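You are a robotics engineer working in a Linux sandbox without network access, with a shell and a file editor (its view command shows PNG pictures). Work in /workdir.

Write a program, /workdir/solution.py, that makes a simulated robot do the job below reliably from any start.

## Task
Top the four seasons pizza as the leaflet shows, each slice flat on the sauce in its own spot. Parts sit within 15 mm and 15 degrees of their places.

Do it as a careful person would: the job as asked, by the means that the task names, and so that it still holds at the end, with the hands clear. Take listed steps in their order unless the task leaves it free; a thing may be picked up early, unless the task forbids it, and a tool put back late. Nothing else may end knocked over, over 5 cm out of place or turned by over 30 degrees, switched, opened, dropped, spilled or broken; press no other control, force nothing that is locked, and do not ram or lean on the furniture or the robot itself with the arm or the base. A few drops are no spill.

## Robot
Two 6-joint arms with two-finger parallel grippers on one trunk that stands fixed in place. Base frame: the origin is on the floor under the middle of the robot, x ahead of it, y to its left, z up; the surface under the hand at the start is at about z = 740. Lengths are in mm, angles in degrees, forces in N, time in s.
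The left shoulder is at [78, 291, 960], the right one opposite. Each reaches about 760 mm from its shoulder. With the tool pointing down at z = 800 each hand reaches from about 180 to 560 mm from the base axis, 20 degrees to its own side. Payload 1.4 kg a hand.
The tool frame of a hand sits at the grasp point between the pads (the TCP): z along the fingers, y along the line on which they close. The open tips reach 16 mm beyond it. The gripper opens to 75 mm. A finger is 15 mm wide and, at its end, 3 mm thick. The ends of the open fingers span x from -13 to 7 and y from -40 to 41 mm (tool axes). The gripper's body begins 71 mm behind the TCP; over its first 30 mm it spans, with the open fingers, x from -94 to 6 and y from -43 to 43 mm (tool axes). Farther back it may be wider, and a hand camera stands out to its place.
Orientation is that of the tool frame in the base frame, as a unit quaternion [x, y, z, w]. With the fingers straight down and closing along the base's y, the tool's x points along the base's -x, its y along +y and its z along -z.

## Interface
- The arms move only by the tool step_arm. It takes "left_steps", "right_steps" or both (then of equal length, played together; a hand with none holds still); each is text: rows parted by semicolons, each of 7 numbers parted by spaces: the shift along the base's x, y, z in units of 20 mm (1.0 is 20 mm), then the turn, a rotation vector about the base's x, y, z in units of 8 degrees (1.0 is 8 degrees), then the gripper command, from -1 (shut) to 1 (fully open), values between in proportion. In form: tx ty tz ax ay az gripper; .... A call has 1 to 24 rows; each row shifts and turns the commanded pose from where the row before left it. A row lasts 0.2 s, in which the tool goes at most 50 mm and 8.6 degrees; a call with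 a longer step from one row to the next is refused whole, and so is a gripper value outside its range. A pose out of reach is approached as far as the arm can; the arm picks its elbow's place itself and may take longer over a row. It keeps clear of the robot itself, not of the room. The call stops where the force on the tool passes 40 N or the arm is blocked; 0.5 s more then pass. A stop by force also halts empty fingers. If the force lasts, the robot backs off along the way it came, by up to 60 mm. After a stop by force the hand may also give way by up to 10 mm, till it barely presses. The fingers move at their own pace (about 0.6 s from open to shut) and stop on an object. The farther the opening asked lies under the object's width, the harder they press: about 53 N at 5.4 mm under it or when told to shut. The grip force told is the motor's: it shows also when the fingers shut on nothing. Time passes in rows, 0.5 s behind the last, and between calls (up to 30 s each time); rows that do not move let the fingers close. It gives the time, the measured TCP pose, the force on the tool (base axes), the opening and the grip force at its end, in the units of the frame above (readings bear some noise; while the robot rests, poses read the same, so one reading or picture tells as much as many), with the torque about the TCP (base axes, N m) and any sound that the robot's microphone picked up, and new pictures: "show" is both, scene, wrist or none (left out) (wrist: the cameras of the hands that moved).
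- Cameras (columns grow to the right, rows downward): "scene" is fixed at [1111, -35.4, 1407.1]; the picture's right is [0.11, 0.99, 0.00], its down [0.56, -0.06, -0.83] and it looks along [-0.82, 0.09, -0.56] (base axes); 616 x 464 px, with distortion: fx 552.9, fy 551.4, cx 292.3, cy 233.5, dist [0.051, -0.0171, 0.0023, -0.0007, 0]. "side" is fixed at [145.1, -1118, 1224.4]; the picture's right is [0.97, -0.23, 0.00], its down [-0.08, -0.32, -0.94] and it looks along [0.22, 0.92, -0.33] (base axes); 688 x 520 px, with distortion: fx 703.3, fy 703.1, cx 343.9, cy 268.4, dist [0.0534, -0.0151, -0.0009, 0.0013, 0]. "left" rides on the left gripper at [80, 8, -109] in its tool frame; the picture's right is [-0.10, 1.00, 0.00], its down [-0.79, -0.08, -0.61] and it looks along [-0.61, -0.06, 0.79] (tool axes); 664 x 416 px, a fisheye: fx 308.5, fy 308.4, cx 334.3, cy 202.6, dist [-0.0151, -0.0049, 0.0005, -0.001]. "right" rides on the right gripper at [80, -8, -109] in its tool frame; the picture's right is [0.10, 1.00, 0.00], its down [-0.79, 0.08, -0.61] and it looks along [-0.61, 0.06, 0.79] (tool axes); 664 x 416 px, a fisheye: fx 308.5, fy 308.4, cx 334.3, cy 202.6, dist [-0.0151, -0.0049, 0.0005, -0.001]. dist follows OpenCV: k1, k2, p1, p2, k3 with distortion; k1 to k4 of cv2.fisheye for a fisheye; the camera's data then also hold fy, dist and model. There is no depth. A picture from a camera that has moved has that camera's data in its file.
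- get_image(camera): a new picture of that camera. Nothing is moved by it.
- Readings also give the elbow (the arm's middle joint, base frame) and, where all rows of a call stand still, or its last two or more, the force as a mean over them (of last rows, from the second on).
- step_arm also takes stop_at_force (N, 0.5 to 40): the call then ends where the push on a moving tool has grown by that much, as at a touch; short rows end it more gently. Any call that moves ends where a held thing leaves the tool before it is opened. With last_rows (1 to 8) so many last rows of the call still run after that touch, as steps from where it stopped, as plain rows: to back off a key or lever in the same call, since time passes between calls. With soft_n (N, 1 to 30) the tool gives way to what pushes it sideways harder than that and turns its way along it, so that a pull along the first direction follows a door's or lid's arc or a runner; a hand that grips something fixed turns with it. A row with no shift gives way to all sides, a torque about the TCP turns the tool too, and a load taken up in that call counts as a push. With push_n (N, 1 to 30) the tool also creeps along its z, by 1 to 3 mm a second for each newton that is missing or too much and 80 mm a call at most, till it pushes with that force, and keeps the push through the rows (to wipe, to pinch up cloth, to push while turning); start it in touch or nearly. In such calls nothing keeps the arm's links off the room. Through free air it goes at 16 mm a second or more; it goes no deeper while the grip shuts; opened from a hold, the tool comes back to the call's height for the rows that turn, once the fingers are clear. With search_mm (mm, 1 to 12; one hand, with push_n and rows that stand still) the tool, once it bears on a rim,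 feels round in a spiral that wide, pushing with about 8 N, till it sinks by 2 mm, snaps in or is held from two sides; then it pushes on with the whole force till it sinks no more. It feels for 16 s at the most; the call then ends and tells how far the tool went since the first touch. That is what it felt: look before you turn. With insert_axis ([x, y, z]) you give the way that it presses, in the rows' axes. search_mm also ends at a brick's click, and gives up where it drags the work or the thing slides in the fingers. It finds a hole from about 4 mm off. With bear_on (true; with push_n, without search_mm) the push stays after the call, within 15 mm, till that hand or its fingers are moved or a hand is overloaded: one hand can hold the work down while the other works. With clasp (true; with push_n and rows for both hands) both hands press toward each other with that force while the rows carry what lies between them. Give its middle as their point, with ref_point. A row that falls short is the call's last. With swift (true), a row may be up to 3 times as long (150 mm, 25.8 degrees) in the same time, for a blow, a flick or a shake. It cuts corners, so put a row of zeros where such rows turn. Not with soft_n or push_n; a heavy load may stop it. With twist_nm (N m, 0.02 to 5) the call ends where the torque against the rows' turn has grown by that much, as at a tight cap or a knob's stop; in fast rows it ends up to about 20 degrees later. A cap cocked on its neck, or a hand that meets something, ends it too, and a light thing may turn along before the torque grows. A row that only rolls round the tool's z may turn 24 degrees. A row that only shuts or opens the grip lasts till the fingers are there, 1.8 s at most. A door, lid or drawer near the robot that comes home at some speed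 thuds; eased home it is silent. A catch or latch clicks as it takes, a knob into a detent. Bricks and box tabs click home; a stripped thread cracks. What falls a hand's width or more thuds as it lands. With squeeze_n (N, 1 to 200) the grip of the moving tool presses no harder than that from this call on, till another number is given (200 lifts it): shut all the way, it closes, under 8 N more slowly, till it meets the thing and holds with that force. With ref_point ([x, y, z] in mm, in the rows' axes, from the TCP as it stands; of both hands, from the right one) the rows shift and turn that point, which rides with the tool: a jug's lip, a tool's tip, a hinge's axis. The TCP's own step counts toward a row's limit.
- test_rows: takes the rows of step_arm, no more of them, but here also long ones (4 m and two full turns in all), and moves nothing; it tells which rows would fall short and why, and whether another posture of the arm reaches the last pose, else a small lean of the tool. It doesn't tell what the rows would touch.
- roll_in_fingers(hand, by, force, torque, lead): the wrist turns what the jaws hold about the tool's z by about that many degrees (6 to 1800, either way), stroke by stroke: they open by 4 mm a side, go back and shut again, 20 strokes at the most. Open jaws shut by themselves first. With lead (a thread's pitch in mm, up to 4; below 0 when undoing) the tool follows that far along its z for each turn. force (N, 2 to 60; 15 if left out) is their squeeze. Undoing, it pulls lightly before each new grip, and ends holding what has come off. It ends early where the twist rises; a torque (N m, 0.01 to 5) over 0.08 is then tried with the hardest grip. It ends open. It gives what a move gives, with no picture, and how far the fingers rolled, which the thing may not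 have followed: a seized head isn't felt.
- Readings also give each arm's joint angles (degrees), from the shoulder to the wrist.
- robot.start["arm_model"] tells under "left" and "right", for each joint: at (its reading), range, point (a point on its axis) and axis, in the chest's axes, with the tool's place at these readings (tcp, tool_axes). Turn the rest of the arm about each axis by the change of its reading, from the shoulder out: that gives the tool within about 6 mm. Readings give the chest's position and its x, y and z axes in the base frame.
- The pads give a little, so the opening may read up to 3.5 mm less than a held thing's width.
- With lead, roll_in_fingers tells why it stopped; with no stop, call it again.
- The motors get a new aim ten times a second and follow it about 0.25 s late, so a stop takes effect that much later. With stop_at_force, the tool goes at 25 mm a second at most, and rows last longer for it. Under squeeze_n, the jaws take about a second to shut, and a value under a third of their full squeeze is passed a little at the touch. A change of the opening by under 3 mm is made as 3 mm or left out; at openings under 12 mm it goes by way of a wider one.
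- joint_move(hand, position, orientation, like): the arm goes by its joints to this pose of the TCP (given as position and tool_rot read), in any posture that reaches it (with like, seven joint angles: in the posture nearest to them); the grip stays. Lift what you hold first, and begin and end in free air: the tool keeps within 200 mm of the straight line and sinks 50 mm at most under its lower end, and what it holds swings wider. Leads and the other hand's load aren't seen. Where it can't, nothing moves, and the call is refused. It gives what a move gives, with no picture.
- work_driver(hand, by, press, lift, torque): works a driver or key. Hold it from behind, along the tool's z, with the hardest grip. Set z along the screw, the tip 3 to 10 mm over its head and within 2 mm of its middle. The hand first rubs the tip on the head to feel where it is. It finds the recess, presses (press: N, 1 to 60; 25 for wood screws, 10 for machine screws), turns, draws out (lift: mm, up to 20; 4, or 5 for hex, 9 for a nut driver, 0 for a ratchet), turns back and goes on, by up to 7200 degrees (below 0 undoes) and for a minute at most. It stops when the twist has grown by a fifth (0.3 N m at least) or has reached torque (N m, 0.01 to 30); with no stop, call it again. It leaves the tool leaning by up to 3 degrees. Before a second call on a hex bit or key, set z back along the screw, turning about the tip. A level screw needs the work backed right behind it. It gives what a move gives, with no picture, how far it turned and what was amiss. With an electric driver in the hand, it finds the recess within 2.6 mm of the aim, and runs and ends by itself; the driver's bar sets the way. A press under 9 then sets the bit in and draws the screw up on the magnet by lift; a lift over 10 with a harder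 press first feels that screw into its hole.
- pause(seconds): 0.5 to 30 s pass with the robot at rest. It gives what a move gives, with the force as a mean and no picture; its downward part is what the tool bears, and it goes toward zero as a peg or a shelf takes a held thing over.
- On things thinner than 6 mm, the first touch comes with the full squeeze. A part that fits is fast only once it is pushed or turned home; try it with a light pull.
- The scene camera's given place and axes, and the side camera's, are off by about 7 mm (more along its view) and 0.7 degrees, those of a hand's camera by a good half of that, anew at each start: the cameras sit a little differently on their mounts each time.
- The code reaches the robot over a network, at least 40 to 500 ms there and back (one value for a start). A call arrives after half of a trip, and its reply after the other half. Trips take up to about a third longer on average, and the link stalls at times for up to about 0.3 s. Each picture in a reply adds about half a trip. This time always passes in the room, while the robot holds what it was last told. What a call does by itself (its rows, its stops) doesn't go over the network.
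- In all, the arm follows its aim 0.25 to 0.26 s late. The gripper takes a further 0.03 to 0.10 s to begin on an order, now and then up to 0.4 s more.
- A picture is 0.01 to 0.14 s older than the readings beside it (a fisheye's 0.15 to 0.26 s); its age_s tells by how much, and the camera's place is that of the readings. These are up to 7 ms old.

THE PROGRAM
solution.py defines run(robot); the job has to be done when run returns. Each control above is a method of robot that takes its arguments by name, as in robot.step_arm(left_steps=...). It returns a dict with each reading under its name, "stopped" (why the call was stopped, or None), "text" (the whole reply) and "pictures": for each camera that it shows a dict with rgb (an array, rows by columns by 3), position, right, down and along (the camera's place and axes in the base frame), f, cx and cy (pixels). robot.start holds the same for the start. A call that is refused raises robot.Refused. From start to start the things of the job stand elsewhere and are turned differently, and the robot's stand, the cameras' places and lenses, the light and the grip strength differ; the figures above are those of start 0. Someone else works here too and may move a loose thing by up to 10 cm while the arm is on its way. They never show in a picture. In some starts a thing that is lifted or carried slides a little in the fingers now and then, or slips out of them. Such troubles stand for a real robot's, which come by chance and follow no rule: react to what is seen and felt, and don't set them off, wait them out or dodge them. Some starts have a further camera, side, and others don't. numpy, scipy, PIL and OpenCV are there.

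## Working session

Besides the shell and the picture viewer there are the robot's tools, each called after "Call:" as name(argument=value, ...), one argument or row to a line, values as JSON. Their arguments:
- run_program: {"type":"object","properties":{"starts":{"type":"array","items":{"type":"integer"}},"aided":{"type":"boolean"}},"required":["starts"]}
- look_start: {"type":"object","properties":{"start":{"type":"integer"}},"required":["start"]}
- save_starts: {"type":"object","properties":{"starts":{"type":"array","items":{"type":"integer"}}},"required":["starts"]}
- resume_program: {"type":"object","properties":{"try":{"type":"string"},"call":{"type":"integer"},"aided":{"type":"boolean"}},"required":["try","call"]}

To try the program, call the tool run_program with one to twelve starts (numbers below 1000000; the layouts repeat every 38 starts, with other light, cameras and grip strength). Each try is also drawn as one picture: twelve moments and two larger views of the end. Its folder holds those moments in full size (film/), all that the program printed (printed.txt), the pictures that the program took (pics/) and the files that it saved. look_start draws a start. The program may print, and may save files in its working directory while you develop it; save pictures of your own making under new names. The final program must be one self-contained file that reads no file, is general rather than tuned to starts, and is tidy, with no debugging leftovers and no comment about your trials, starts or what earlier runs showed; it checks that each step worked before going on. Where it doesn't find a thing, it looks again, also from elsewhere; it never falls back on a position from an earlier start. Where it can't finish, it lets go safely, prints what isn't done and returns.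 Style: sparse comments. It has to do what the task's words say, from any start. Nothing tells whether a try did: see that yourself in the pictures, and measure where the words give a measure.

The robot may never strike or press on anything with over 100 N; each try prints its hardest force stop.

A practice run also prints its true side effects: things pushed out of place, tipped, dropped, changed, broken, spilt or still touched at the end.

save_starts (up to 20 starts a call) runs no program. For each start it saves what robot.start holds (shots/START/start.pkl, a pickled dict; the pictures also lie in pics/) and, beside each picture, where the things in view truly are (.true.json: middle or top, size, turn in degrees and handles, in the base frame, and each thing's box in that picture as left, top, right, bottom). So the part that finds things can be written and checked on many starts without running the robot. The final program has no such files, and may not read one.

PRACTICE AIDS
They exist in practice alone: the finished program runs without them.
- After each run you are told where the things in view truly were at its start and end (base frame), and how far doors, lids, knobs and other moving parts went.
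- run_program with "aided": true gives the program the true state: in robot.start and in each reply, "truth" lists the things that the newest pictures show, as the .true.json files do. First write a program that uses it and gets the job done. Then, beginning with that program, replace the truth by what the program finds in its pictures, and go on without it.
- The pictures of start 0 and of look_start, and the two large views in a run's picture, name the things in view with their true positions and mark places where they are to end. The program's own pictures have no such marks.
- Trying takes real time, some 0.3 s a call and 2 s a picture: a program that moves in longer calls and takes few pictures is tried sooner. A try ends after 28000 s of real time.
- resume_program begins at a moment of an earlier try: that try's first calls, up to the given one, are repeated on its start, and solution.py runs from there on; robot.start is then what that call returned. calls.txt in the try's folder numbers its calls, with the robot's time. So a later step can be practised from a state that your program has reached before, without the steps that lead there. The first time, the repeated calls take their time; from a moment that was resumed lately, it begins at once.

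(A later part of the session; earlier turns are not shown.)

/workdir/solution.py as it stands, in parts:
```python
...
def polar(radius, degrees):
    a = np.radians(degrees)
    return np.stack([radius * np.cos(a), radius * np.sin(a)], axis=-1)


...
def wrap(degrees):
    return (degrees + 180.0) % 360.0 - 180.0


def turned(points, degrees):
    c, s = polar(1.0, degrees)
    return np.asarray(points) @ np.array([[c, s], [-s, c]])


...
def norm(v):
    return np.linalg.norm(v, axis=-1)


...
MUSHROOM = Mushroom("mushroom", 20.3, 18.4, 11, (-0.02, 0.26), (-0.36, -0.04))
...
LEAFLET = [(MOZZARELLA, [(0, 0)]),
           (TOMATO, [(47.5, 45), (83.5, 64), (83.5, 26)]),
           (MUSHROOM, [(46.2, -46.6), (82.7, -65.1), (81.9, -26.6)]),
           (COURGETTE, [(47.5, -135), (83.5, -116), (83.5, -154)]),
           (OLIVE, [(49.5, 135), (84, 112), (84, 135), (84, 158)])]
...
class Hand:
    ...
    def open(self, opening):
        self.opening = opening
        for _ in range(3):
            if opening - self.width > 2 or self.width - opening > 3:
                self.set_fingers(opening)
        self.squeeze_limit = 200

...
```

Call:
run_program(
  starts=[544581,843511,736438,943265,800930,918926,854772,484527,297224,581841,615532,383540],
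)

```text
start 544581: the program ran to its end; ended at 645 s after 407 calls; force stops 0; side effects: none; picture: runs/034_start544581/film.png
truly, at the start (base frame, mm): pizza base middle [366.0, -54.0, 761.0], turned 50.0 degrees; mozzarella slice middle [507.0, -185.0, 750.0], turned -85.0 degrees; tomato slice middle [350.0, 381.0, 749.0], turned -90.0 degrees; tomato slice middle [481.0, 471.0, 745.0], turned 55.0 degrees; tomato slice middle [604.0, 392.0, 745.0], turned 155.0 degrees; mushroom slice middle [350.0, 301.0, 749.0], turned -90.0 degrees; mushroom slice middle [430.0, 301.0, 749.0], turned -90.0 degrees; mushroom slice middle [510.0, 301.0, 749.0], turned -90.0 degrees; courgette slice middle [335.0, -281.0, 749.0], turned -85.0 degrees; courgette slice middle [415.0, -274.0, 749.0], turned -85.0 degrees; courgette slice middle [494.0, -267.0, 749.0], turned -85.0 degrees; olive ring middle [288.0, -206.0, 749.0], turned -85.0 degrees; olive ring middle [337.0, -201.0, 749.0], turned -85.0 degrees; olive ring middle [387.0, -196.0, 749.0], turned -85.0 degrees; olive ring middle [437.0, -192.0, 749.0], turned -85.0 degrees; round pizza board middle [404.0, 56.0, 746.0], turned -85.0 degrees
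truly, at the end (base frame, mm): pizza base middle [402.0, 53.0, 761.0], turned -92.0 degrees; mozzarella slice middle [402.0, 53.0, 766.0], turned -55.0 degrees; tomato slice middle [479.0, 85.0, 765.0], turned -89.0 degrees; tomato slice middle [438.0, 128.0, 765.0], turned 35.0 degrees; tomato slice middle [435.0, 84.0, 765.0], turned 155.0 degrees; mushroom slice middle [474.0, 16.0, 765.0], turned -92.0 degrees; mushroom slice middle [432.0, 24.0, 765.0], turned -91.0 degrees; mushroom slice middle [434.0, -21.0, 765.0], turned -91.0 degrees; courgette slice middle [324.0, 18.0, 765.0], turned -45.0 degrees; courgette slice middle [367.0, 20.0, 765.0], turned -45.0 degrees; courgette slice middle [363.0, -22.0, 765.0], turned -35.0 degrees; olive ring middle [346.0, 116.0, 765.0], turned -63.0 degrees; olive ring middle [325.0, 88.0, 765.0], turned -58.0 degrees; olive ring middle [369.0, 90.0, 765.0], turned -55.0 degrees; olive ring middle [374.0, 133.0, 765.0], turned -55.0 degrees; steel topping tray middle [430.0, 341.0, 745.0], turned -90.0 degrees
The pizza is topped.

start 843511: the program ran to its end; ended at 586 s after 389 calls; force stops 0; side effects: none; picture: runs/034_start843511/film.png
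truly, at the start (base frame, mm): pizza base middle [472.0, -131.0, 762.0], turned -62.0 degrees; mozzarella slice middle [567.0, -237.0, 750.0], turned -77.0 degrees; tomato slice middle [438.0, 420.0, 745.0], turned 116.0 degrees; tomato slice middle [558.0, 412.0, 745.0], turned 86.0 degrees; tomato slice middle [469.0, 317.0, 749.0], turned 159.0 degrees; mushroom slice middle [365.0, 245.0, 749.0], turned -89.0 degrees; mushroom slice middle [445.0, 246.0, 749.0], turned -89.0 degrees; mushroom slice middle [525.0, 248.0, 749.0], turned -89.0 degrees; courgette slice middle [410.0, -355.0, 749.0], turned -77.0 degrees; courgette slice middle [487.0, -337.0, 749.0], turned -77.0 degrees; courgette slice middle [565.0, -319.0, 749.0], turned -77.0 degrees; olive ring middle [352.0, -286.0, 749.0], turned -77.0 degrees; olive ring middle [401.0, -275.0, 749.0], turned -77.0 degrees; olive ring middle [450.0, -264.0, 749.0], turned -77.0 degrees; olive ring middle [498.0, -252.0, 749.0], turned -77.0 degrees; bread tray middle [380.0, -635.0, 755.0], turned -90.0 degrees
truly, at the end (base frame, mm): pizza base middle [428.0, -14.0, 761.0], turned -86.0 degrees; mozzarella slice middle [426.0, -14.0, 766.0], turned -47.0 degrees; tomato slice middle [458.0, 66.0, 765.0], turned -4.0 degrees; tomato slice middle [500.0, 29.0, 765.0], turned 36.0 degrees; tomato slice middle [456.0, 21.0, 765.0], turned 169.0 degrees; mushroom slice middle [505.0, -46.0, 765.0], turned -85.0 degrees; mushroom slice middle [462.0, -42.0, 765.0], turned -85.0 degrees; mushroom slice middle [470.0, -86.0, 765.0], turned -84.0 degrees; courgette slice middle [396.0, -92.0, 765.0], turned -16.0 degrees; courgette slice middle [397.0, -50.0, 765.0], turned -37.0 degrees; courgette slice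 middle [356.0, -56.0, 765.0], turned -37.0 degrees; olive ring middle [364.0, 41.0, 765.0], turned 50.0 degrees; olive ring middle [391.0, 19.0, 765.0], turned -36.0 degrees; olive ring middle [347.0, 13.0, 765.0], turned -29.0 degrees; olive ring middle [392.0, 62.0, 765.0], turned -20.0 degrees; thumb nut middle [376.0, 564.0, 748.0], turned 180.0 degrees
The pizza is topped.

start 736438: the program ran to its end; ended at 767 s after 464 calls; force stops 0; side effects: none; picture: runs/034_start736438/film.png
truly, at the start (base frame, mm): pizza base middle [577.0, -119.0, 761.0], turned 98.0 degrees; mozzarella slice middle [604.0, -316.0, 750.0], turned -90.0 degrees; tomato slice middle [395.0, 365.0, 745.0], turned -156.0 degrees; tomato slice middle [471.0, 357.0, 745.0], turned 26.0 degrees; tomato slice middle [649.0, 348.0, 745.0], turned -31.0 degrees; mushroom slice middle [400.0, 201.0, 749.0], turned -90.0 degrees; mushroom slice middle [480.0, 201.0, 749.0], turned -90.0 degrees; mushroom slice middle [560.0, 201.0, 749.0], turned -90.0 degrees; courgette slice middle [423.0, -395.0, 749.0], turned -90.0 degrees; courgette slice middle [503.0, -396.0, 749.0], turned -90.0 degrees; courgette slice middle [583.0, -396.0, 749.0], turned -90.0 degrees; olive ring middle [384.0, -315.0, 749.0], turned -90.0 degrees; olive ring middle [434.0, -315.0, 749.0], turned -90.0 degrees; olive ring middle [484.0, -315.0, 749.0], turned -90.0 degrees; olive ring middle [534.0, -316.0, 749.0], turned -90.0 degrees; thumb nut middle [426.0, 514.0, 748.0], turned 180.0 degrees
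truly, at the end (base frame, mm): pizza base middle [528.0, -29.0, 761.0], turned -89.0 degrees; mozzarella slice middle [527.0, -29.0, 766.0], turned -62.0 degrees; tomato slice middle [601.0, 9.0, 766.0], turned 143.0 degrees; tomato slice middle [558.0, 5.0, 766.0], turned -55.0 degrees; tomato slice middle [560.0, 47.0, 766.0], turned -122.0 degrees; mushroom slice middle [604.0, -65.0, 765.0], turned -88.0 degrees; mushroom slice middle [562.0, -104.0, 765.0], turned -93.0 degrees; mushroom slice middle [560.0, -58.0, 765.0], turned -88.0 degrees; courgette slice middle [492.0, -104.0, 766.0], turned -22.0 degrees; courgette slice middle [494.0, -63.0, 766.0], turned -52.0 degrees; courgette slice middle [454.0, -66.0, 766.0], turned -52.0 degrees; olive ring middle [468.0, 29.0, 765.0], turned 39.0 degrees; olive ring middle [496.0, 49.0, 765.0], turned -51.0 degrees; olive ring middle [494.0, 6.0, 765.0], turned -52.0 degrees; olive ring middle [450.0, 0.0, 765.0], turned -52.0 degrees; thumb nut middle [426.0, 514.0, 748.0], turned 180.0 degrees
The pizza is topped.

start 943265: the program ran to its end; ended at 680 s after 382 calls; force stops 0; side effects: none; picture: runs/034_start943265/film.png
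truly, at the start (base frame, mm): pizza base middle [491.0, 88.0, 763.0], turned 121.0 degrees; mozzarella slice middle [553.0, -265.0, 750.0], turned -79.0 degrees; tomato slice middle [649.0, 333.0, 745.0], turned 24.0 degrees; tomato slice middle [429.0, 369.0, 745.0], turned -173.0 degrees; tomato slice middle [523.0, 371.0, 745.0], turned -129.0 degrees; mushroom slice middle [400.0, 201.0, 749.0], turned -90.0 degrees; mushroom slice middle [480.0, 201.0, 749.0], turned -90.0 degrees; mushroom slice middle [560.0, 201.0, 750.0], turned -91.0 degrees; courgette slice middle [392.0, -378.0, 749.0], turned -79.0 degrees; courgette slice middle [470.0, -362.0, 749.0], turned -79.0 degrees; courgette slice middle [549.0, -347.0, 749.0], turned -79.0 degrees; olive ring middle [337.0, -307.0, 749.0], turned -79.0 degrees; olive ring middle [386.0, -297.0, 749.0], turned -79.0 degrees; olive ring middle [435.0, -288.0, 749.0], turned -79.0 degrees; olive ring middle [485.0, -278.0, 749.0], turned -79.0 degrees; thumb nut middle [426.0, 514.0, 748.0], turned 180.0 degrees
truly, at the end (base frame, mm): pizza base middle [497.0, -49.0, 761.0], turned -92.0 degrees; mozzarella slice middle [496.0, -50.0, 766.0], turned -48.0 degrees; tomato slice middle [530.0, -17.0, 765.0], turned 74.0 degrees; tomato slice middle [535.0, 26.0, 765.0], turned 28.0 degrees; tomato slice middle [573.0, -16.0, 765.0], turned -139.0 degrees; mushroom slice middle [530.0, -125.0, 765.0], turned -89.0 degrees; mushroom slice middle [530.0, -82.0, 765.0], turned -93.0 degrees; mushroom slice middle [573.0, -89.0, 765.0], turned -96.0 degrees; courgette slice middle [420.0, -85.0, 765.0], turned 41.0 degrees; courgette slice middle [458.0, -125.0, 765.0], turned -19.0 degrees; courgette slice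 middle [461.0, -83.0, 765.0], turned -49.0 degrees; olive ring middle [441.0, 12.0, 765.0], turned -38.0 degrees; olive ring middle [468.0, 29.0, 765.0], turned -38.0 degrees; olive ring middle [421.0, -14.0, 765.0], turned -57.0 degrees; olive ring middle [464.0, -13.0, 765.0], turned -48.0 degrees; thumb nut middle [426.0, 514.0, 748.0], turned 180.0 degrees
The pizza is topped.

start 800930: the program ran to its end; ended at 701 s after 387 calls; force stops 0; side effects: none; picture: runs/034_start800930/film.png
truly, at the start (base frame, mm): pizza base middle [523.0, 180.0, 763.0], turned 24.0 degrees; mozzarella slice middle [613.0, -182.0, 750.0], turned -77.0 degrees; tomato slice middle [305.0, 342.0, 745.0], turned -29.0 degrees; tomato slice middle [452.0, 468.0, 745.0], turned -12.0 degrees; tomato slice middle [321.0, 444.0, 745.0], turned -153.0 degrees; mushroom slice middle [405.0, 298.0, 749.0], turned -91.0 degrees; mushroom slice middle [485.0, 297.0, 750.0], turned -91.0 degrees; mushroom slice middle [565.0, 296.0, 750.0], turned -91.0 degrees; courgette slice middle [456.0, -300.0, 749.0], turned -77.0 degrees; courgette slice middle [534.0, -282.0, 749.0], turned -77.0 degrees; courgette slice middle [611.0, -264.0, 749.0], turned -77.0 degrees; olive ring middle [399.0, -231.0, 749.0], turned -77.0 degrees; olive ring middle [447.0, -220.0, 749.0], turned -77.0 degrees; olive ring middle [496.0, -209.0, 749.0], turned -77.0 degrees; olive ring middle [545.0, -197.0, 749.0], turned -77.0 degrees; bread tray middle [430.0, -585.0, 755.0], turned -90.0 degrees
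truly, at the end (base frame, mm): pizza base middle [503.0, 42.0, 761.0], turned -93.0 degrees; mozzarella slice middle [501.0, 43.0, 766.0], turned -47.0 degrees; tomato slice middle [538.0, 72.0, 765.0], turned -49.0 degrees; tomato slice middle [543.0, 118.0, 765.0], turned 8.0 degrees; tomato slice middle [581.0, 72.0, 765.0], turned -173.0 degrees; mushroom slice middle [575.0, 3.0, 765.0], turned -92.0 degrees; mushroom slice middle [533.0, -34.0, 765.0], turned -91.0 degrees; mushroom slice middle [532.0, 11.0, 765.0], turned -92.0 degrees; courgette slice middle [463.0, -31.0, 765.0], turned -28.0 degrees; courgette slice middle [468.0, 8.0, 765.0], turned -37.0 degrees; courgette slice middle [425.0, 8.0, 765.0], turned -37.0 degrees; olive ring middle [428.0, 80.0, 765.0], turned -37.0 degrees; olive ring middle [448.0, 106.0, 765.0], turned -37.0 degrees; olive ring middle [478.0, 121.0, 765.0], turned -129.0 degrees; olive ring middle [472.0, 78.0, 765.0], turned -47.0 degrees; steel topping tray middle [486.0, 337.0, 745.0], turned -91.0 degrees
The pizza is topped.

start 918926: the program ran to its end; ended at 637 s after 363 calls; force stops 0; side effects: none; picture: runs/034_start918926/film.png
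truly, at the start (base frame, mm): pizza base middle [428.0, -39.0, 761.0], turned -7.0 degrees; mozzarella slice middle [513.0, -334.0, 750.0], turned -97.0 degrees; tomato slice middle [281.0, 340.0, 745.0], turned 35.0 degrees; tomato slice middle [576.0, 354.0, 745.0], turned 90.0 degrees; tomato slice middle [398.0, 363.0, 745.0], turned 137.0 degrees; mushroom slice middle [350.0, 201.0, 749.0], turned -90.0 degrees; mushroom slice middle [430.0, 201.0, 749.0], turned -90.0 degrees; mushroom slice middle [510.0, 201.0, 749.0], turned -90.0 degrees; courgette slice middle [324.0, -392.0, 749.0], turned -97.0 degrees; courgette slice middle [404.0, -401.0, 749.0], turned -97.0 degrees; courgette slice middle [483.0, -411.0, 749.0], turned -97.0 degrees; olive ring middle [294.0, -307.0, 749.0], turned -97.0 degrees; olive ring middle [344.0, -313.0, 749.0], turned -97.0 degrees; olive ring middle [393.0, -319.0, 749.0], turned -97.0 degrees; olive ring middle [443.0, -325.0, 749.0], turned -97.0 degrees; thumb nut middle [376.0, 514.0, 748.0], turned 180.0 degrees
truly, at the end (base frame, mm): pizza base middle [488.0, -48.0, 761.0], turned -90.0 degrees; mozzarella slice middle [488.0, -48.0, 766.0], turned -67.0 degrees; tomato slice middle [563.0, -15.0, 766.0], turned 5.0 degrees; tomato slice middle [521.0, -14.0, 766.0], turned 10.0 degrees; tomato slice middle [521.0, 29.0, 766.0], turned -43.0 degrees; mushroom slice middle [563.0, -85.0, 765.0], turned -87.0 degrees; mushroom slice middle [523.0, -124.0, 765.0], turned -94.0 degrees; mushroom slice middle [521.0, -78.0, 765.0], turned -88.0 degrees; courgette slice middle [413.0, -84.0, 766.0], turned -47.0 degrees; courgette slice middle [455.0, -81.0, 766.0], turned -47.0 degrees; courgette slice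 middle [452.0, -125.0, 766.0], turned -27.0 degrees; olive ring middle [409.0, -18.0, 765.0], turned -47.0 degrees; olive ring middle [428.0, 10.0, 765.0], turned -57.0 degrees; olive ring middle [451.0, -15.0, 765.0], turned -141.0 degrees; olive ring middle [455.0, 30.0, 765.0], turned -57.0 degrees; thumb nut middle [376.0, 514.0, 748.0], turned 180.0 degrees
The pizza is topped.

start 854772: the program ran to its end; ended at 548 s after 357 calls; force stops 0; side effects: none; picture: runs/034_start854772/film.png
truly, at the start (base frame, mm): pizza base middle [367.0, 39.0, 761.0], turned -46.0 degrees; mozzarella slice middle [512.0, -208.0, 750.0], turned -84.0 degrees; tomato slice middle [356.0, 400.0, 749.0], turned 167.0 degrees; tomato slice middle [471.0, 380.0, 749.0], turned 60.0 degrees; tomato slice middle [225.0, 417.0, 745.0], turned -84.0 degrees; mushroom slice middle [308.0, 306.0, 749.0], turned -96.0 degrees; mushroom slice middle [387.0, 297.0, 749.0], turned -96.0 degrees; mushroom slice middle [467.0, 288.0, 749.0], turned -96.0 degrees; courgette slice middle [342.0, -307.0, 749.0], turned -84.0 degrees; courgette slice middle [422.0, -298.0, 749.0], turned -84.0 degrees; courgette slice middle [501.0, -289.0, 749.0], turned -84.0 degrees; olive ring middle [294.0, -231.0, 749.0], turned -84.0 degrees; olive ring middle [343.0, -226.0, 749.0], turned -84.0 degrees; olive ring middle [393.0, -220.0, 749.0], turned -84.0 degrees; olive ring middle [443.0, -215.0, 749.0], turned -84.0 degrees; steel topping tray middle [392.0, 337.0, 745.0], turned -96.0 degrees
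truly, at the end (base frame, mm): pizza base middle [431.0, 51.0, 761.0], turned -90.0 degrees; mozzarella slice middle [430.0, 53.0, 766.0], turned -54.0 degrees; tomato slice middle [464.0, 129.0, 766.0], turned -3.0 degrees; tomato slice middle [464.0, 85.0, 766.0], turned 19.0 degrees; tomato slice middle [507.0, 88.0, 766.0], turned 166.0 degrees; mushroom slice middle [505.0, 16.0, 765.0], turned -89.0 degrees; mushroom slice middle [467.0, -21.0, 765.0], turned -88.0 degrees; mushroom slice middle [465.0, 21.0, 765.0], turned -88.0 degrees; courgette slice middle [357.0, 14.0, 766.0], turned -44.0 degrees; courgette slice middle [398.0, 18.0, 766.0], turned -44.0 degrees; courgette slice middle [396.0, -24.0, 766.0], turned -34.0 degrees; olive ring middle [353.0, 83.0, 765.0], turned -67.0 degrees; olive ring middle [371.0, 109.0, 765.0], turned -130.0 degrees; olive ring middle [399.0, 130.0, 765.0], turned -44.0 degrees; olive ring middle [397.0, 87.0, 765.0], turned -44.0 degrees; steel topping tray middle [392.0, 337.0, 745.0], turned -96.0 degrees
The pizza is topped.

start 484527: the program ran to its end; ended at 574 s after 342 calls; force stops 0; side effects: none; picture: runs/034_start484527/film.png
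truly, at the start (base frame, mm): pizza base middle [364.0, 78.0, 763.0], turned -172.0 degrees; mozzarella slice middle [562.0, -304.0, 750.0], turned -98.0 degrees; tomato slice middle [582.0, 341.0, 745.0], turned -27.0 degrees; tomato slice middle [599.0, 274.0, 745.0], turned -11.0 degrees; tomato slice middle [416.0, 265.0, 749.0], turned 148.0 degrees; mushroom slice middle [335.0, 191.0, 749.0], turned -88.0 degrees; mushroom slice middle [415.0, 195.0, 750.0], turned -88.0 degrees; mushroom slice middle [495.0, 196.0, 749.0], turned -88.0 degrees; courgette slice middle [373.0, -358.0, 749.0], turned -98.0 degrees; courgette slice middle [452.0, -369.0, 749.0], turned -98.0 degrees; courgette slice middle [531.0, -380.0, 749.0], turned -98.0 degrees; olive ring middle [344.0, -273.0, 749.0], turned -98.0 degrees; olive ring middle [394.0, -280.0, 749.0], turned -98.0 degrees; olive ring middle [443.0, -287.0, 749.0], turned -98.0 degrees; olive ring middle [493.0, -294.0, 749.0], turned -98.0 degrees; thumb nut middle [376.0, 514.0, 748.0], turned 180.0 degrees
truly, at the end (base frame, mm): pizza base middle [430.0, -37.0, 761.0], turned -92.0 degrees; mozzarella slice middle [429.0, -36.0, 766.0], turned -68.0 degrees; tomato slice middle [510.0, -5.0, 765.0], turned -17.0 degrees; tomato slice middle [468.0, 39.0, 765.0], turned -100.0 degrees; tomato slice middle [465.0, -5.0, 765.0], turned 158.0 degrees; mushroom slice middle [461.0, -115.0, 765.0], turned -93.0 degrees; mushroom slice middle [502.0, -78.0, 765.0], turned -91.0 degrees; mushroom slice middle [462.0, -67.0, 765.0], turned -90.0 degrees; courgette slice middle [392.0, -112.0, 765.0], turned -38.0 degrees; courgette slice middle [355.0, -72.0, 765.0], turned -48.0 degrees; courgette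 slice middle [396.0, -70.0, 765.0], turned -58.0 degrees; olive ring middle [397.0, 0.0, 765.0], turned -68.0 degrees; olive ring middle [402.0, 40.0, 765.0], turned -58.0 degrees; olive ring middle [373.0, 24.0, 765.0], turned -59.0 degrees; olive ring middle [354.0, -2.0, 765.0], turned -59.0 degrees; thumb nut middle [376.0, 514.0, 748.0], turned 180.0 degrees
The pizza is topped.

start 297224: the program ran to its end; ended at 633 s after 356 calls; force stops 0; side effects: none; picture: runs/034_start297224/film.png
truly, at the start (base frame, mm): pizza base middle [410.0, -120.0, 761.0], turned -93.0 degrees; mozzarella slice middle [565.0, -245.0, 750.0], turned -83.0 degrees; tomato slice middle [624.0, 399.0, 745.0], turned 85.0 degrees; tomato slice middle [603.0, 328.0, 749.0], turned -18.0 degrees; tomato slice middle [457.0, 341.0, 749.0], turned 146.0 degrees; mushroom slice middle [441.0, 256.0, 749.0], turned -92.0 degrees; mushroom slice middle [521.0, 252.0, 749.0], turned -92.0 degrees; mushroom slice middle [601.0, 249.0, 749.0], turned -92.0 degrees; courgette slice middle [397.0, -347.0, 749.0], turned -83.0 degrees; courgette slice middle [476.0, -337.0, 749.0], turned -83.0 degrees; courgette slice middle [556.0, -326.0, 749.0], turned -83.0 degrees; olive ring middle [347.0, -273.0, 749.0], turned -83.0 degrees; olive ring middle [397.0, -266.0, 749.0], turned -83.0 degrees; olive ring middle [446.0, -260.0, 749.0], turned -83.0 degrees; olive ring middle [496.0, -253.0, 749.0], turned -83.0 degrees; thumb nut middle [426.0, 564.0, 748.0], turned 180.0 degrees
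truly, at the end (base frame, mm): pizza base middle [450.0, -7.0, 761.0], turned -92.0 degrees; mozzarella slice middle [449.0, -5.0, 766.0], turned -22.0 degrees; tomato slice middle [527.0, 25.0, 766.0], turned 15.0 degrees; tomato slice middle [488.0, 68.0, 766.0], turned -128.0 degrees; tomato slice middle [483.0, 25.0, 766.0], turned 146.0 degrees; mushroom slice middle [482.0, -82.0, 765.0], turned -92.0 degrees; mushroom slice middle [480.0, -36.0, 765.0], turned -91.0 degrees; mushroom slice middle [523.0, -45.0, 765.0], turned -89.0 degrees; courgette slice middle [410.0, -80.0, 766.0], turned -23.0 degrees; courgette slice middle [415.0, -40.0, 766.0], turned -43.0 degrees; courgette slice middle [373.0, -41.0, 766.0], turned -42.0 degrees; olive ring middle [374.0, 29.0, 765.0], turned -43.0 degrees; olive ring middle [393.0, 55.0, 765.0], turned 51.0 degrees; olive ring middle [418.0, 31.0, 765.0], turned -53.0 degrees; olive ring middle [422.0, 73.0, 765.0], turned -42.0 degrees; thumb nut middle [426.0, 564.0, 748.0], turned 180.0 degrees
The pizza is topped.

start 581841: the program ran to its end; ended at 655 s after 360 calls; force stops 0; side effects: none; picture: runs/034_start581841/film.png
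truly, at the start (base frame, mm): pizza base middle [452.0, -4.0, 761.0], turned 8.0 degrees; mozzarella slice middle [569.0, -230.0, 750.0], turned -91.0 degrees; tomato slice middle [259.0, 383.0, 745.0], turned -155.0 degrees; tomato slice middle [421.0, 457.0, 745.0], turned -120.0 degrees; tomato slice middle [369.0, 379.0, 749.0], turned -43.0 degrees; mushroom slice middle [368.0, 304.0, 749.0], turned -90.0 degrees; mushroom slice middle [448.0, 304.0, 749.0], turned -90.0 degrees; mushroom slice middle [528.0, 304.0, 749.0], turned -90.0 degrees; courgette slice middle [387.0, -306.0, 749.0], turned -91.0 degrees; courgette slice middle [467.0, -307.0, 749.0], turned -91.0 degrees; courgette slice middle [547.0, -309.0, 749.0], turned -91.0 degrees; olive ring middle [349.0, -225.0, 749.0], turned -91.0 degrees; olive ring middle [399.0, -226.0, 749.0], turned -91.0 degrees; olive ring middle [449.0, -227.0, 749.0], turned -91.0 degrees; olive ring middle [499.0, -228.0, 749.0], turned -91.0 degrees; bread tray middle [380.0, -585.0, 755.0], turned -90.0 degrees
truly, at the end (base frame, mm): pizza base middle [477.0, 45.0, 761.0], turned -88.0 degrees; mozzarella slice middle [476.0, 45.0, 766.0], turned -61.0 degrees; tomato slice middle [552.0, 84.0, 766.0], turned 145.0 degrees; tomato slice middle [509.0, 79.0, 766.0], turned 160.0 degrees; tomato slice middle [509.0, 121.0, 766.0], turned -3.0 degrees; mushroom slice middle [553.0, 12.0, 765.0], turned -88.0 degrees; mushroom slice middle [514.0, -28.0, 765.0], turned -88.0 degrees; mushroom slice middle [508.0, 17.0, 765.0], turned -88.0 degrees; courgette slice middle [402.0, 8.0, 766.0], turned -22.0 degrees; courgette slice middle [442.0, -32.0, 766.0], turned -41.0 degrees; courgette slice middle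 [444.0, 11.0, 766.0], turned -51.0 degrees; olive ring middle [415.0, 103.0, 765.0], turned -52.0 degrees; olive ring middle [397.0, 74.0, 765.0], turned -42.0 degrees; olive ring middle [442.0, 79.0, 765.0], turned -63.0 degrees; olive ring middle [445.0, 124.0, 765.0], turned -52.0 degrees; steel topping tray middle [448.0, 344.0, 745.0], turned -90.0 degrees
The pizza is topped.

start 615532: the program ran to its end; ended at 563 s after 377 calls; force stops 0; side effects: none; picture: runs/034_start615532/film.png
truly, at the start (base frame, mm): pizza base middle [458.0, -15.0, 761.0], turned -22.0 degrees; mozzarella slice middle [664.0, -218.0, 750.0], turned -100.0 degrees; tomato slice middle [700.0, 379.0, 745.0], turned 121.0 degrees; tomato slice middle [622.0, 462.0, 745.0], turned 92.0 degrees; tomato slice middle [396.0, 459.0, 745.0], turned 90.0 degrees; mushroom slice middle [436.0, 293.0, 749.0], turned -90.0 degrees; mushroom slice middle [516.0, 293.0, 749.0], turned -90.0 degrees; mushroom slice middle [596.0, 294.0, 749.0], turned -90.0 degrees; courgette slice middle [472.0, -266.0, 749.0], turned -100.0 degrees; courgette slice middle [551.0, -280.0, 749.0], turned -100.0 degrees; courgette slice middle [630.0, -293.0, 749.0], turned -100.0 degrees; olive ring middle [447.0, -180.0, 749.0], turned -100.0 degrees; olive ring middle [496.0, -189.0, 749.0], turned -100.0 degrees; olive ring middle [545.0, -198.0, 749.0], turned -100.0 degrees; olive ring middle [595.0, -206.0, 749.0], turned -100.0 degrees; steel topping tray middle [516.0, 333.0, 745.0], turned -90.0 degrees
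truly, at the end (base frame, mm): pizza base middle [516.0, 79.0, 761.0], turned -90.0 degrees; mozzarella slice middle [514.0, 78.0, 766.0], turned -70.0 degrees; tomato slice middle [545.0, 111.0, 766.0], turned 121.0 degrees; tomato slice middle [553.0, 155.0, 766.0], turned 142.0 degrees; tomato slice middle [590.0, 116.0, 766.0], turned 70.0 degrees; mushroom slice middle [588.0, 43.0, 765.0], turned -86.0 degrees; mushroom slice middle [545.0, 50.0, 765.0], turned -89.0 degrees; mushroom slice middle [549.0, 6.0, 765.0], turned -88.0 degrees; courgette slice middle [479.0, 3.0, 766.0], turned -50.0 degrees; courgette slice middle [439.0, 42.0, 766.0], turned -60.0 degrees; courgette slice middle [482.0, 46.0, 766.0], turned -60.0 degrees; olive ring middle [483.0, 115.0, 765.0], turned -80.0 degrees; olive ring middle [484.0, 158.0, 765.0], turned -131.0 degrees; olive ring middle [458.0, 140.0, 765.0], turned -128.0 degrees; olive ring middle [438.0, 113.0, 765.0], turned -63.0 degrees; steel topping tray middle [516.0, 333.0, 745.0], turned -90.0 degrees
The pizza is topped.

start 383540: the program ran to its end; ended at 741 s after 418 calls; force stops 0; side effects: none; picture: runs/034_start383540/film.png
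truly, at the start (base frame, mm): pizza base middle [535.0, 81.0, 761.0], turned 70.0 degrees; mozzarella slice middle [617.0, -230.0, 750.0], turned -92.0 degrees; tomato slice middle [499.0, 408.0, 749.0], turned -168.0 degrees; tomato slice middle [702.0, 339.0, 745.0], turned -28.0 degrees; tomato slice middle [581.0, 361.0, 749.0], turned 47.0 degrees; mushroom slice middle [450.0, 301.0, 749.0], turned -90.0 degrees; mushroom slice middle [530.0, 301.0, 749.0], turned -90.0 degrees; mushroom slice middle [610.0, 301.0, 749.0], turned -90.0 degrees; courgette slice middle [434.0, -304.0, 749.0], turned -92.0 degrees; courgette slice middle [514.0, -307.0, 749.0], turned -92.0 degrees; courgette slice middle [594.0, -309.0, 749.0], turned -92.0 degrees; olive ring middle [397.0, -223.0, 749.0], turned -92.0 degrees; olive ring middle [447.0, -224.0, 749.0], turned -92.0 degrees; olive ring middle [497.0, -226.0, 749.0], turned -92.0 degrees; olive ring middle [547.0, -228.0, 749.0], turned -92.0 degrees; bread tray middle [480.0, -585.0, 755.0], turned -90.0 degrees
truly, at the end (base frame, mm): pizza base middle [585.0, 17.0, 761.0], turned -91.0 degrees; mozzarella slice middle [582.0, 19.0, 766.0], turned -62.0 degrees; tomato slice middle [657.0, 53.0, 766.0], turned 123.0 degrees; tomato slice middle [620.0, 92.0, 766.0], turned 14.0 degrees; tomato slice middle [615.0, 50.0, 766.0], turned 47.0 degrees; mushroom slice middle [656.0, -21.0, 765.0], turned -91.0 degrees; mushroom slice middle [614.0, -12.0, 765.0], turned -89.0 degrees; mushroom slice middle [616.0, -57.0, 765.0], turned -90.0 degrees; courgette slice middle [545.0, -57.0, 766.0], turned -103.0 degrees; courgette slice middle [549.0, -13.0, 766.0], turned -53.0 degrees; courgette slice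 middle [509.0, -17.0, 766.0], turned -53.0 degrees; olive ring middle [527.0, 79.0, 765.0], turned -63.0 degrees; olive ring middle [556.0, 96.0, 765.0], turned -63.0 degrees; olive ring middle [551.0, 53.0, 765.0], turned -140.0 degrees; olive ring middle [508.0, 52.0, 765.0], turned -64.0 degrees; bread tray middle [480.0, -585.0, 755.0], turned -90.0 degrees
The pizza is topped.
```

```bash
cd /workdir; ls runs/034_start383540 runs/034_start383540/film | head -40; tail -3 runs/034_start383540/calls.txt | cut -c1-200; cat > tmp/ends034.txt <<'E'
544581 402 53 -92 | 402 53 | 479 85 438 128 435 84 | 474 16 -92 432 24 -91 434 -21 -91 | 324 18 367 20 363 -22 | 346 116 325 88 369 90 374 133
843511 428 -14 -86 | 426 -14 | 458 66 500 29 456 21 | 505 -46 -85 462 -42 -85 470 -86 -84 | 396 -92 397 -50 356 -56 | 364 41 391 19 347 13 392 62
736438 528 -29 -89 | 527 -29 | 601 9 558 5 560 47 | 604 -65 -88 562 -104 -93 560 -58 -88 | 492 -104 494 -63 454 -66 | 468 29 496 49 494 6 450 0
943265 497 -49 -92 | 496 -50 | 530 -17 535 26 573 -16 | 530 -125 -89 530 -82 -93 573 -89 -96 | 420 -85 458 -125 461 -83 | 441 12 468 29 421 -14 464 -13
800930 503 42 -93 | 501 43 | 538 72 543 118 581 72 | 575 3 -92 533 -34 -91 532 11 -92 | 463 -31 468 8 425 8 | 428 80 448 106 478 121 472 78
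918926 488 -48 -90 | 488 -48 | 563 -15 521 -14 521 29 | 563 -85 -87 523 -124 -94 521 -78 -88 | 413 -84 455 -81 452 -125 | 409 -18 428 10 451 -15 455 30
854772 431 51 -90 | 430 53 | 464 129 464 85 507 88 | 505 16 -89 467 -21 -88 465 21 -88 | 357 14 398 18 396 -24 | 353 83 371 109 399 130 397 87
484527 430 -37 -92 | 429 -36 | 510 -5 468 39 465 -5 | 461 -115 -93 502 -78 -91 462 -67 -90 | 392 -112 355 -72 396 -70 | 397 0 402 40 373 24 354 -2
297224 450 -7 -92 | 449 -5 | 527 25 488 68 483 25 | 482 -82 -92 480 -36 -91 523 -45 -89 | 410 -80 415 -40 373 -41 | 374 29 393 55 418 31 422 73
581841 477 45 -88 | 476 45 | 552 84 509 79 509 121 | 553 12 -88 514 -28 -88 508 17 -88 | 402 8 442 -32 444 11 | 415 103 397 74 442 79 445 124
615532 516 79 -90 | 514 78 | 545 111 553 155 590 116 | 588 43 -86 545 50 -89 549 6 -88 | 479 3 439 42 482 46 | 483 115 484 158 458 140 438 113
383540 585 17 -91 | 582 19 | 657 53 620 92 615 50 | 656 -21 -91 614 -12 -89 616 -57 -90 | 545 -57 549 -13 509 -17 | 527 79 556 96 551 53 508 52
E
cat > tmp/ends.py <<'E'
import sys; sys.path.insert(0,'/workdir')
from solution import *
for line in open(sys.argv[1]):
    g=[np.array(p.split(),float) for p in line.split('|')]; n,x,y,yaw=g[0]; off=[]; ang=[]
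    for (shape,places),v in zip(LEAFLET,g[1:]):
        v=v.reshape(len(places),-1); S=np.array([[x,y]+turned(polar(*p),yaw+90) for p in places])
        D=norm(S[:,None]-v[None,:,:2]); assert len(set(D.argmin(1)))==len(places); off+=list(D.min(1))
        if shape is MUSHROOM: ang=wrap(v[:,2]-yaw)
    print(int(n),'worst %.1f mm, mean %.1f, mushroom turn %d, base turn %d'%(max(off),np.mean(off),abs(ang).max(),yaw+90))
E
python3 tmp/ends.py tmp/ends034.txt
```

```text
runs/034_start383540:
calls.txt
film
film.png
pics
printed.txt
solution.py

runs/034_start383540/film:
00_0s.png
01_23s.png
02_68s.png
03_92s.png
04_122s.png
05_176s.png
06_221s.png
07_317s.png
08_397s.png
09_497s.png
10_691s.png
11_741s.png
416 736.2 s pause
417 736.5 s get_image
418 740.5 s step_arm
544581 worst 5.7 mm, mean 1.9, mushroom turn 1, base turn -2
843511 worst 3.3 mm, mean 1.5, mushroom turn 2, base turn 4
736438 worst 4.0 mm, mean 1.8, mushroom turn 4, base turn 1
943265 worst 4.2 mm, mean 1.8, mushroom turn 4, base turn -2
800930 worst 4.3 mm, mean 2.2, mushroom turn 2, base turn -3
918926 worst 4.1 mm, mean 1.9, mushroom turn 4, base turn 0
854772 worst 4.7 mm, mean 1.9, mushroom turn 2, base turn 0
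484527 worst 4.9 mm, mean 1.9, mushroom turn 2, base turn -2
297224 worst 5.7 mm, mean 1.8, mushroom turn 3, base turn -2
581841 worst 4.8 mm, mean 1.7, mushroom turn 0, base turn 2
615532 worst 5.3 mm, mean 2.2, mushroom turn 4, base turn 0
383540 worst 5.6 mm, mean 2.7, mushroom turn 2, base turn -1
```

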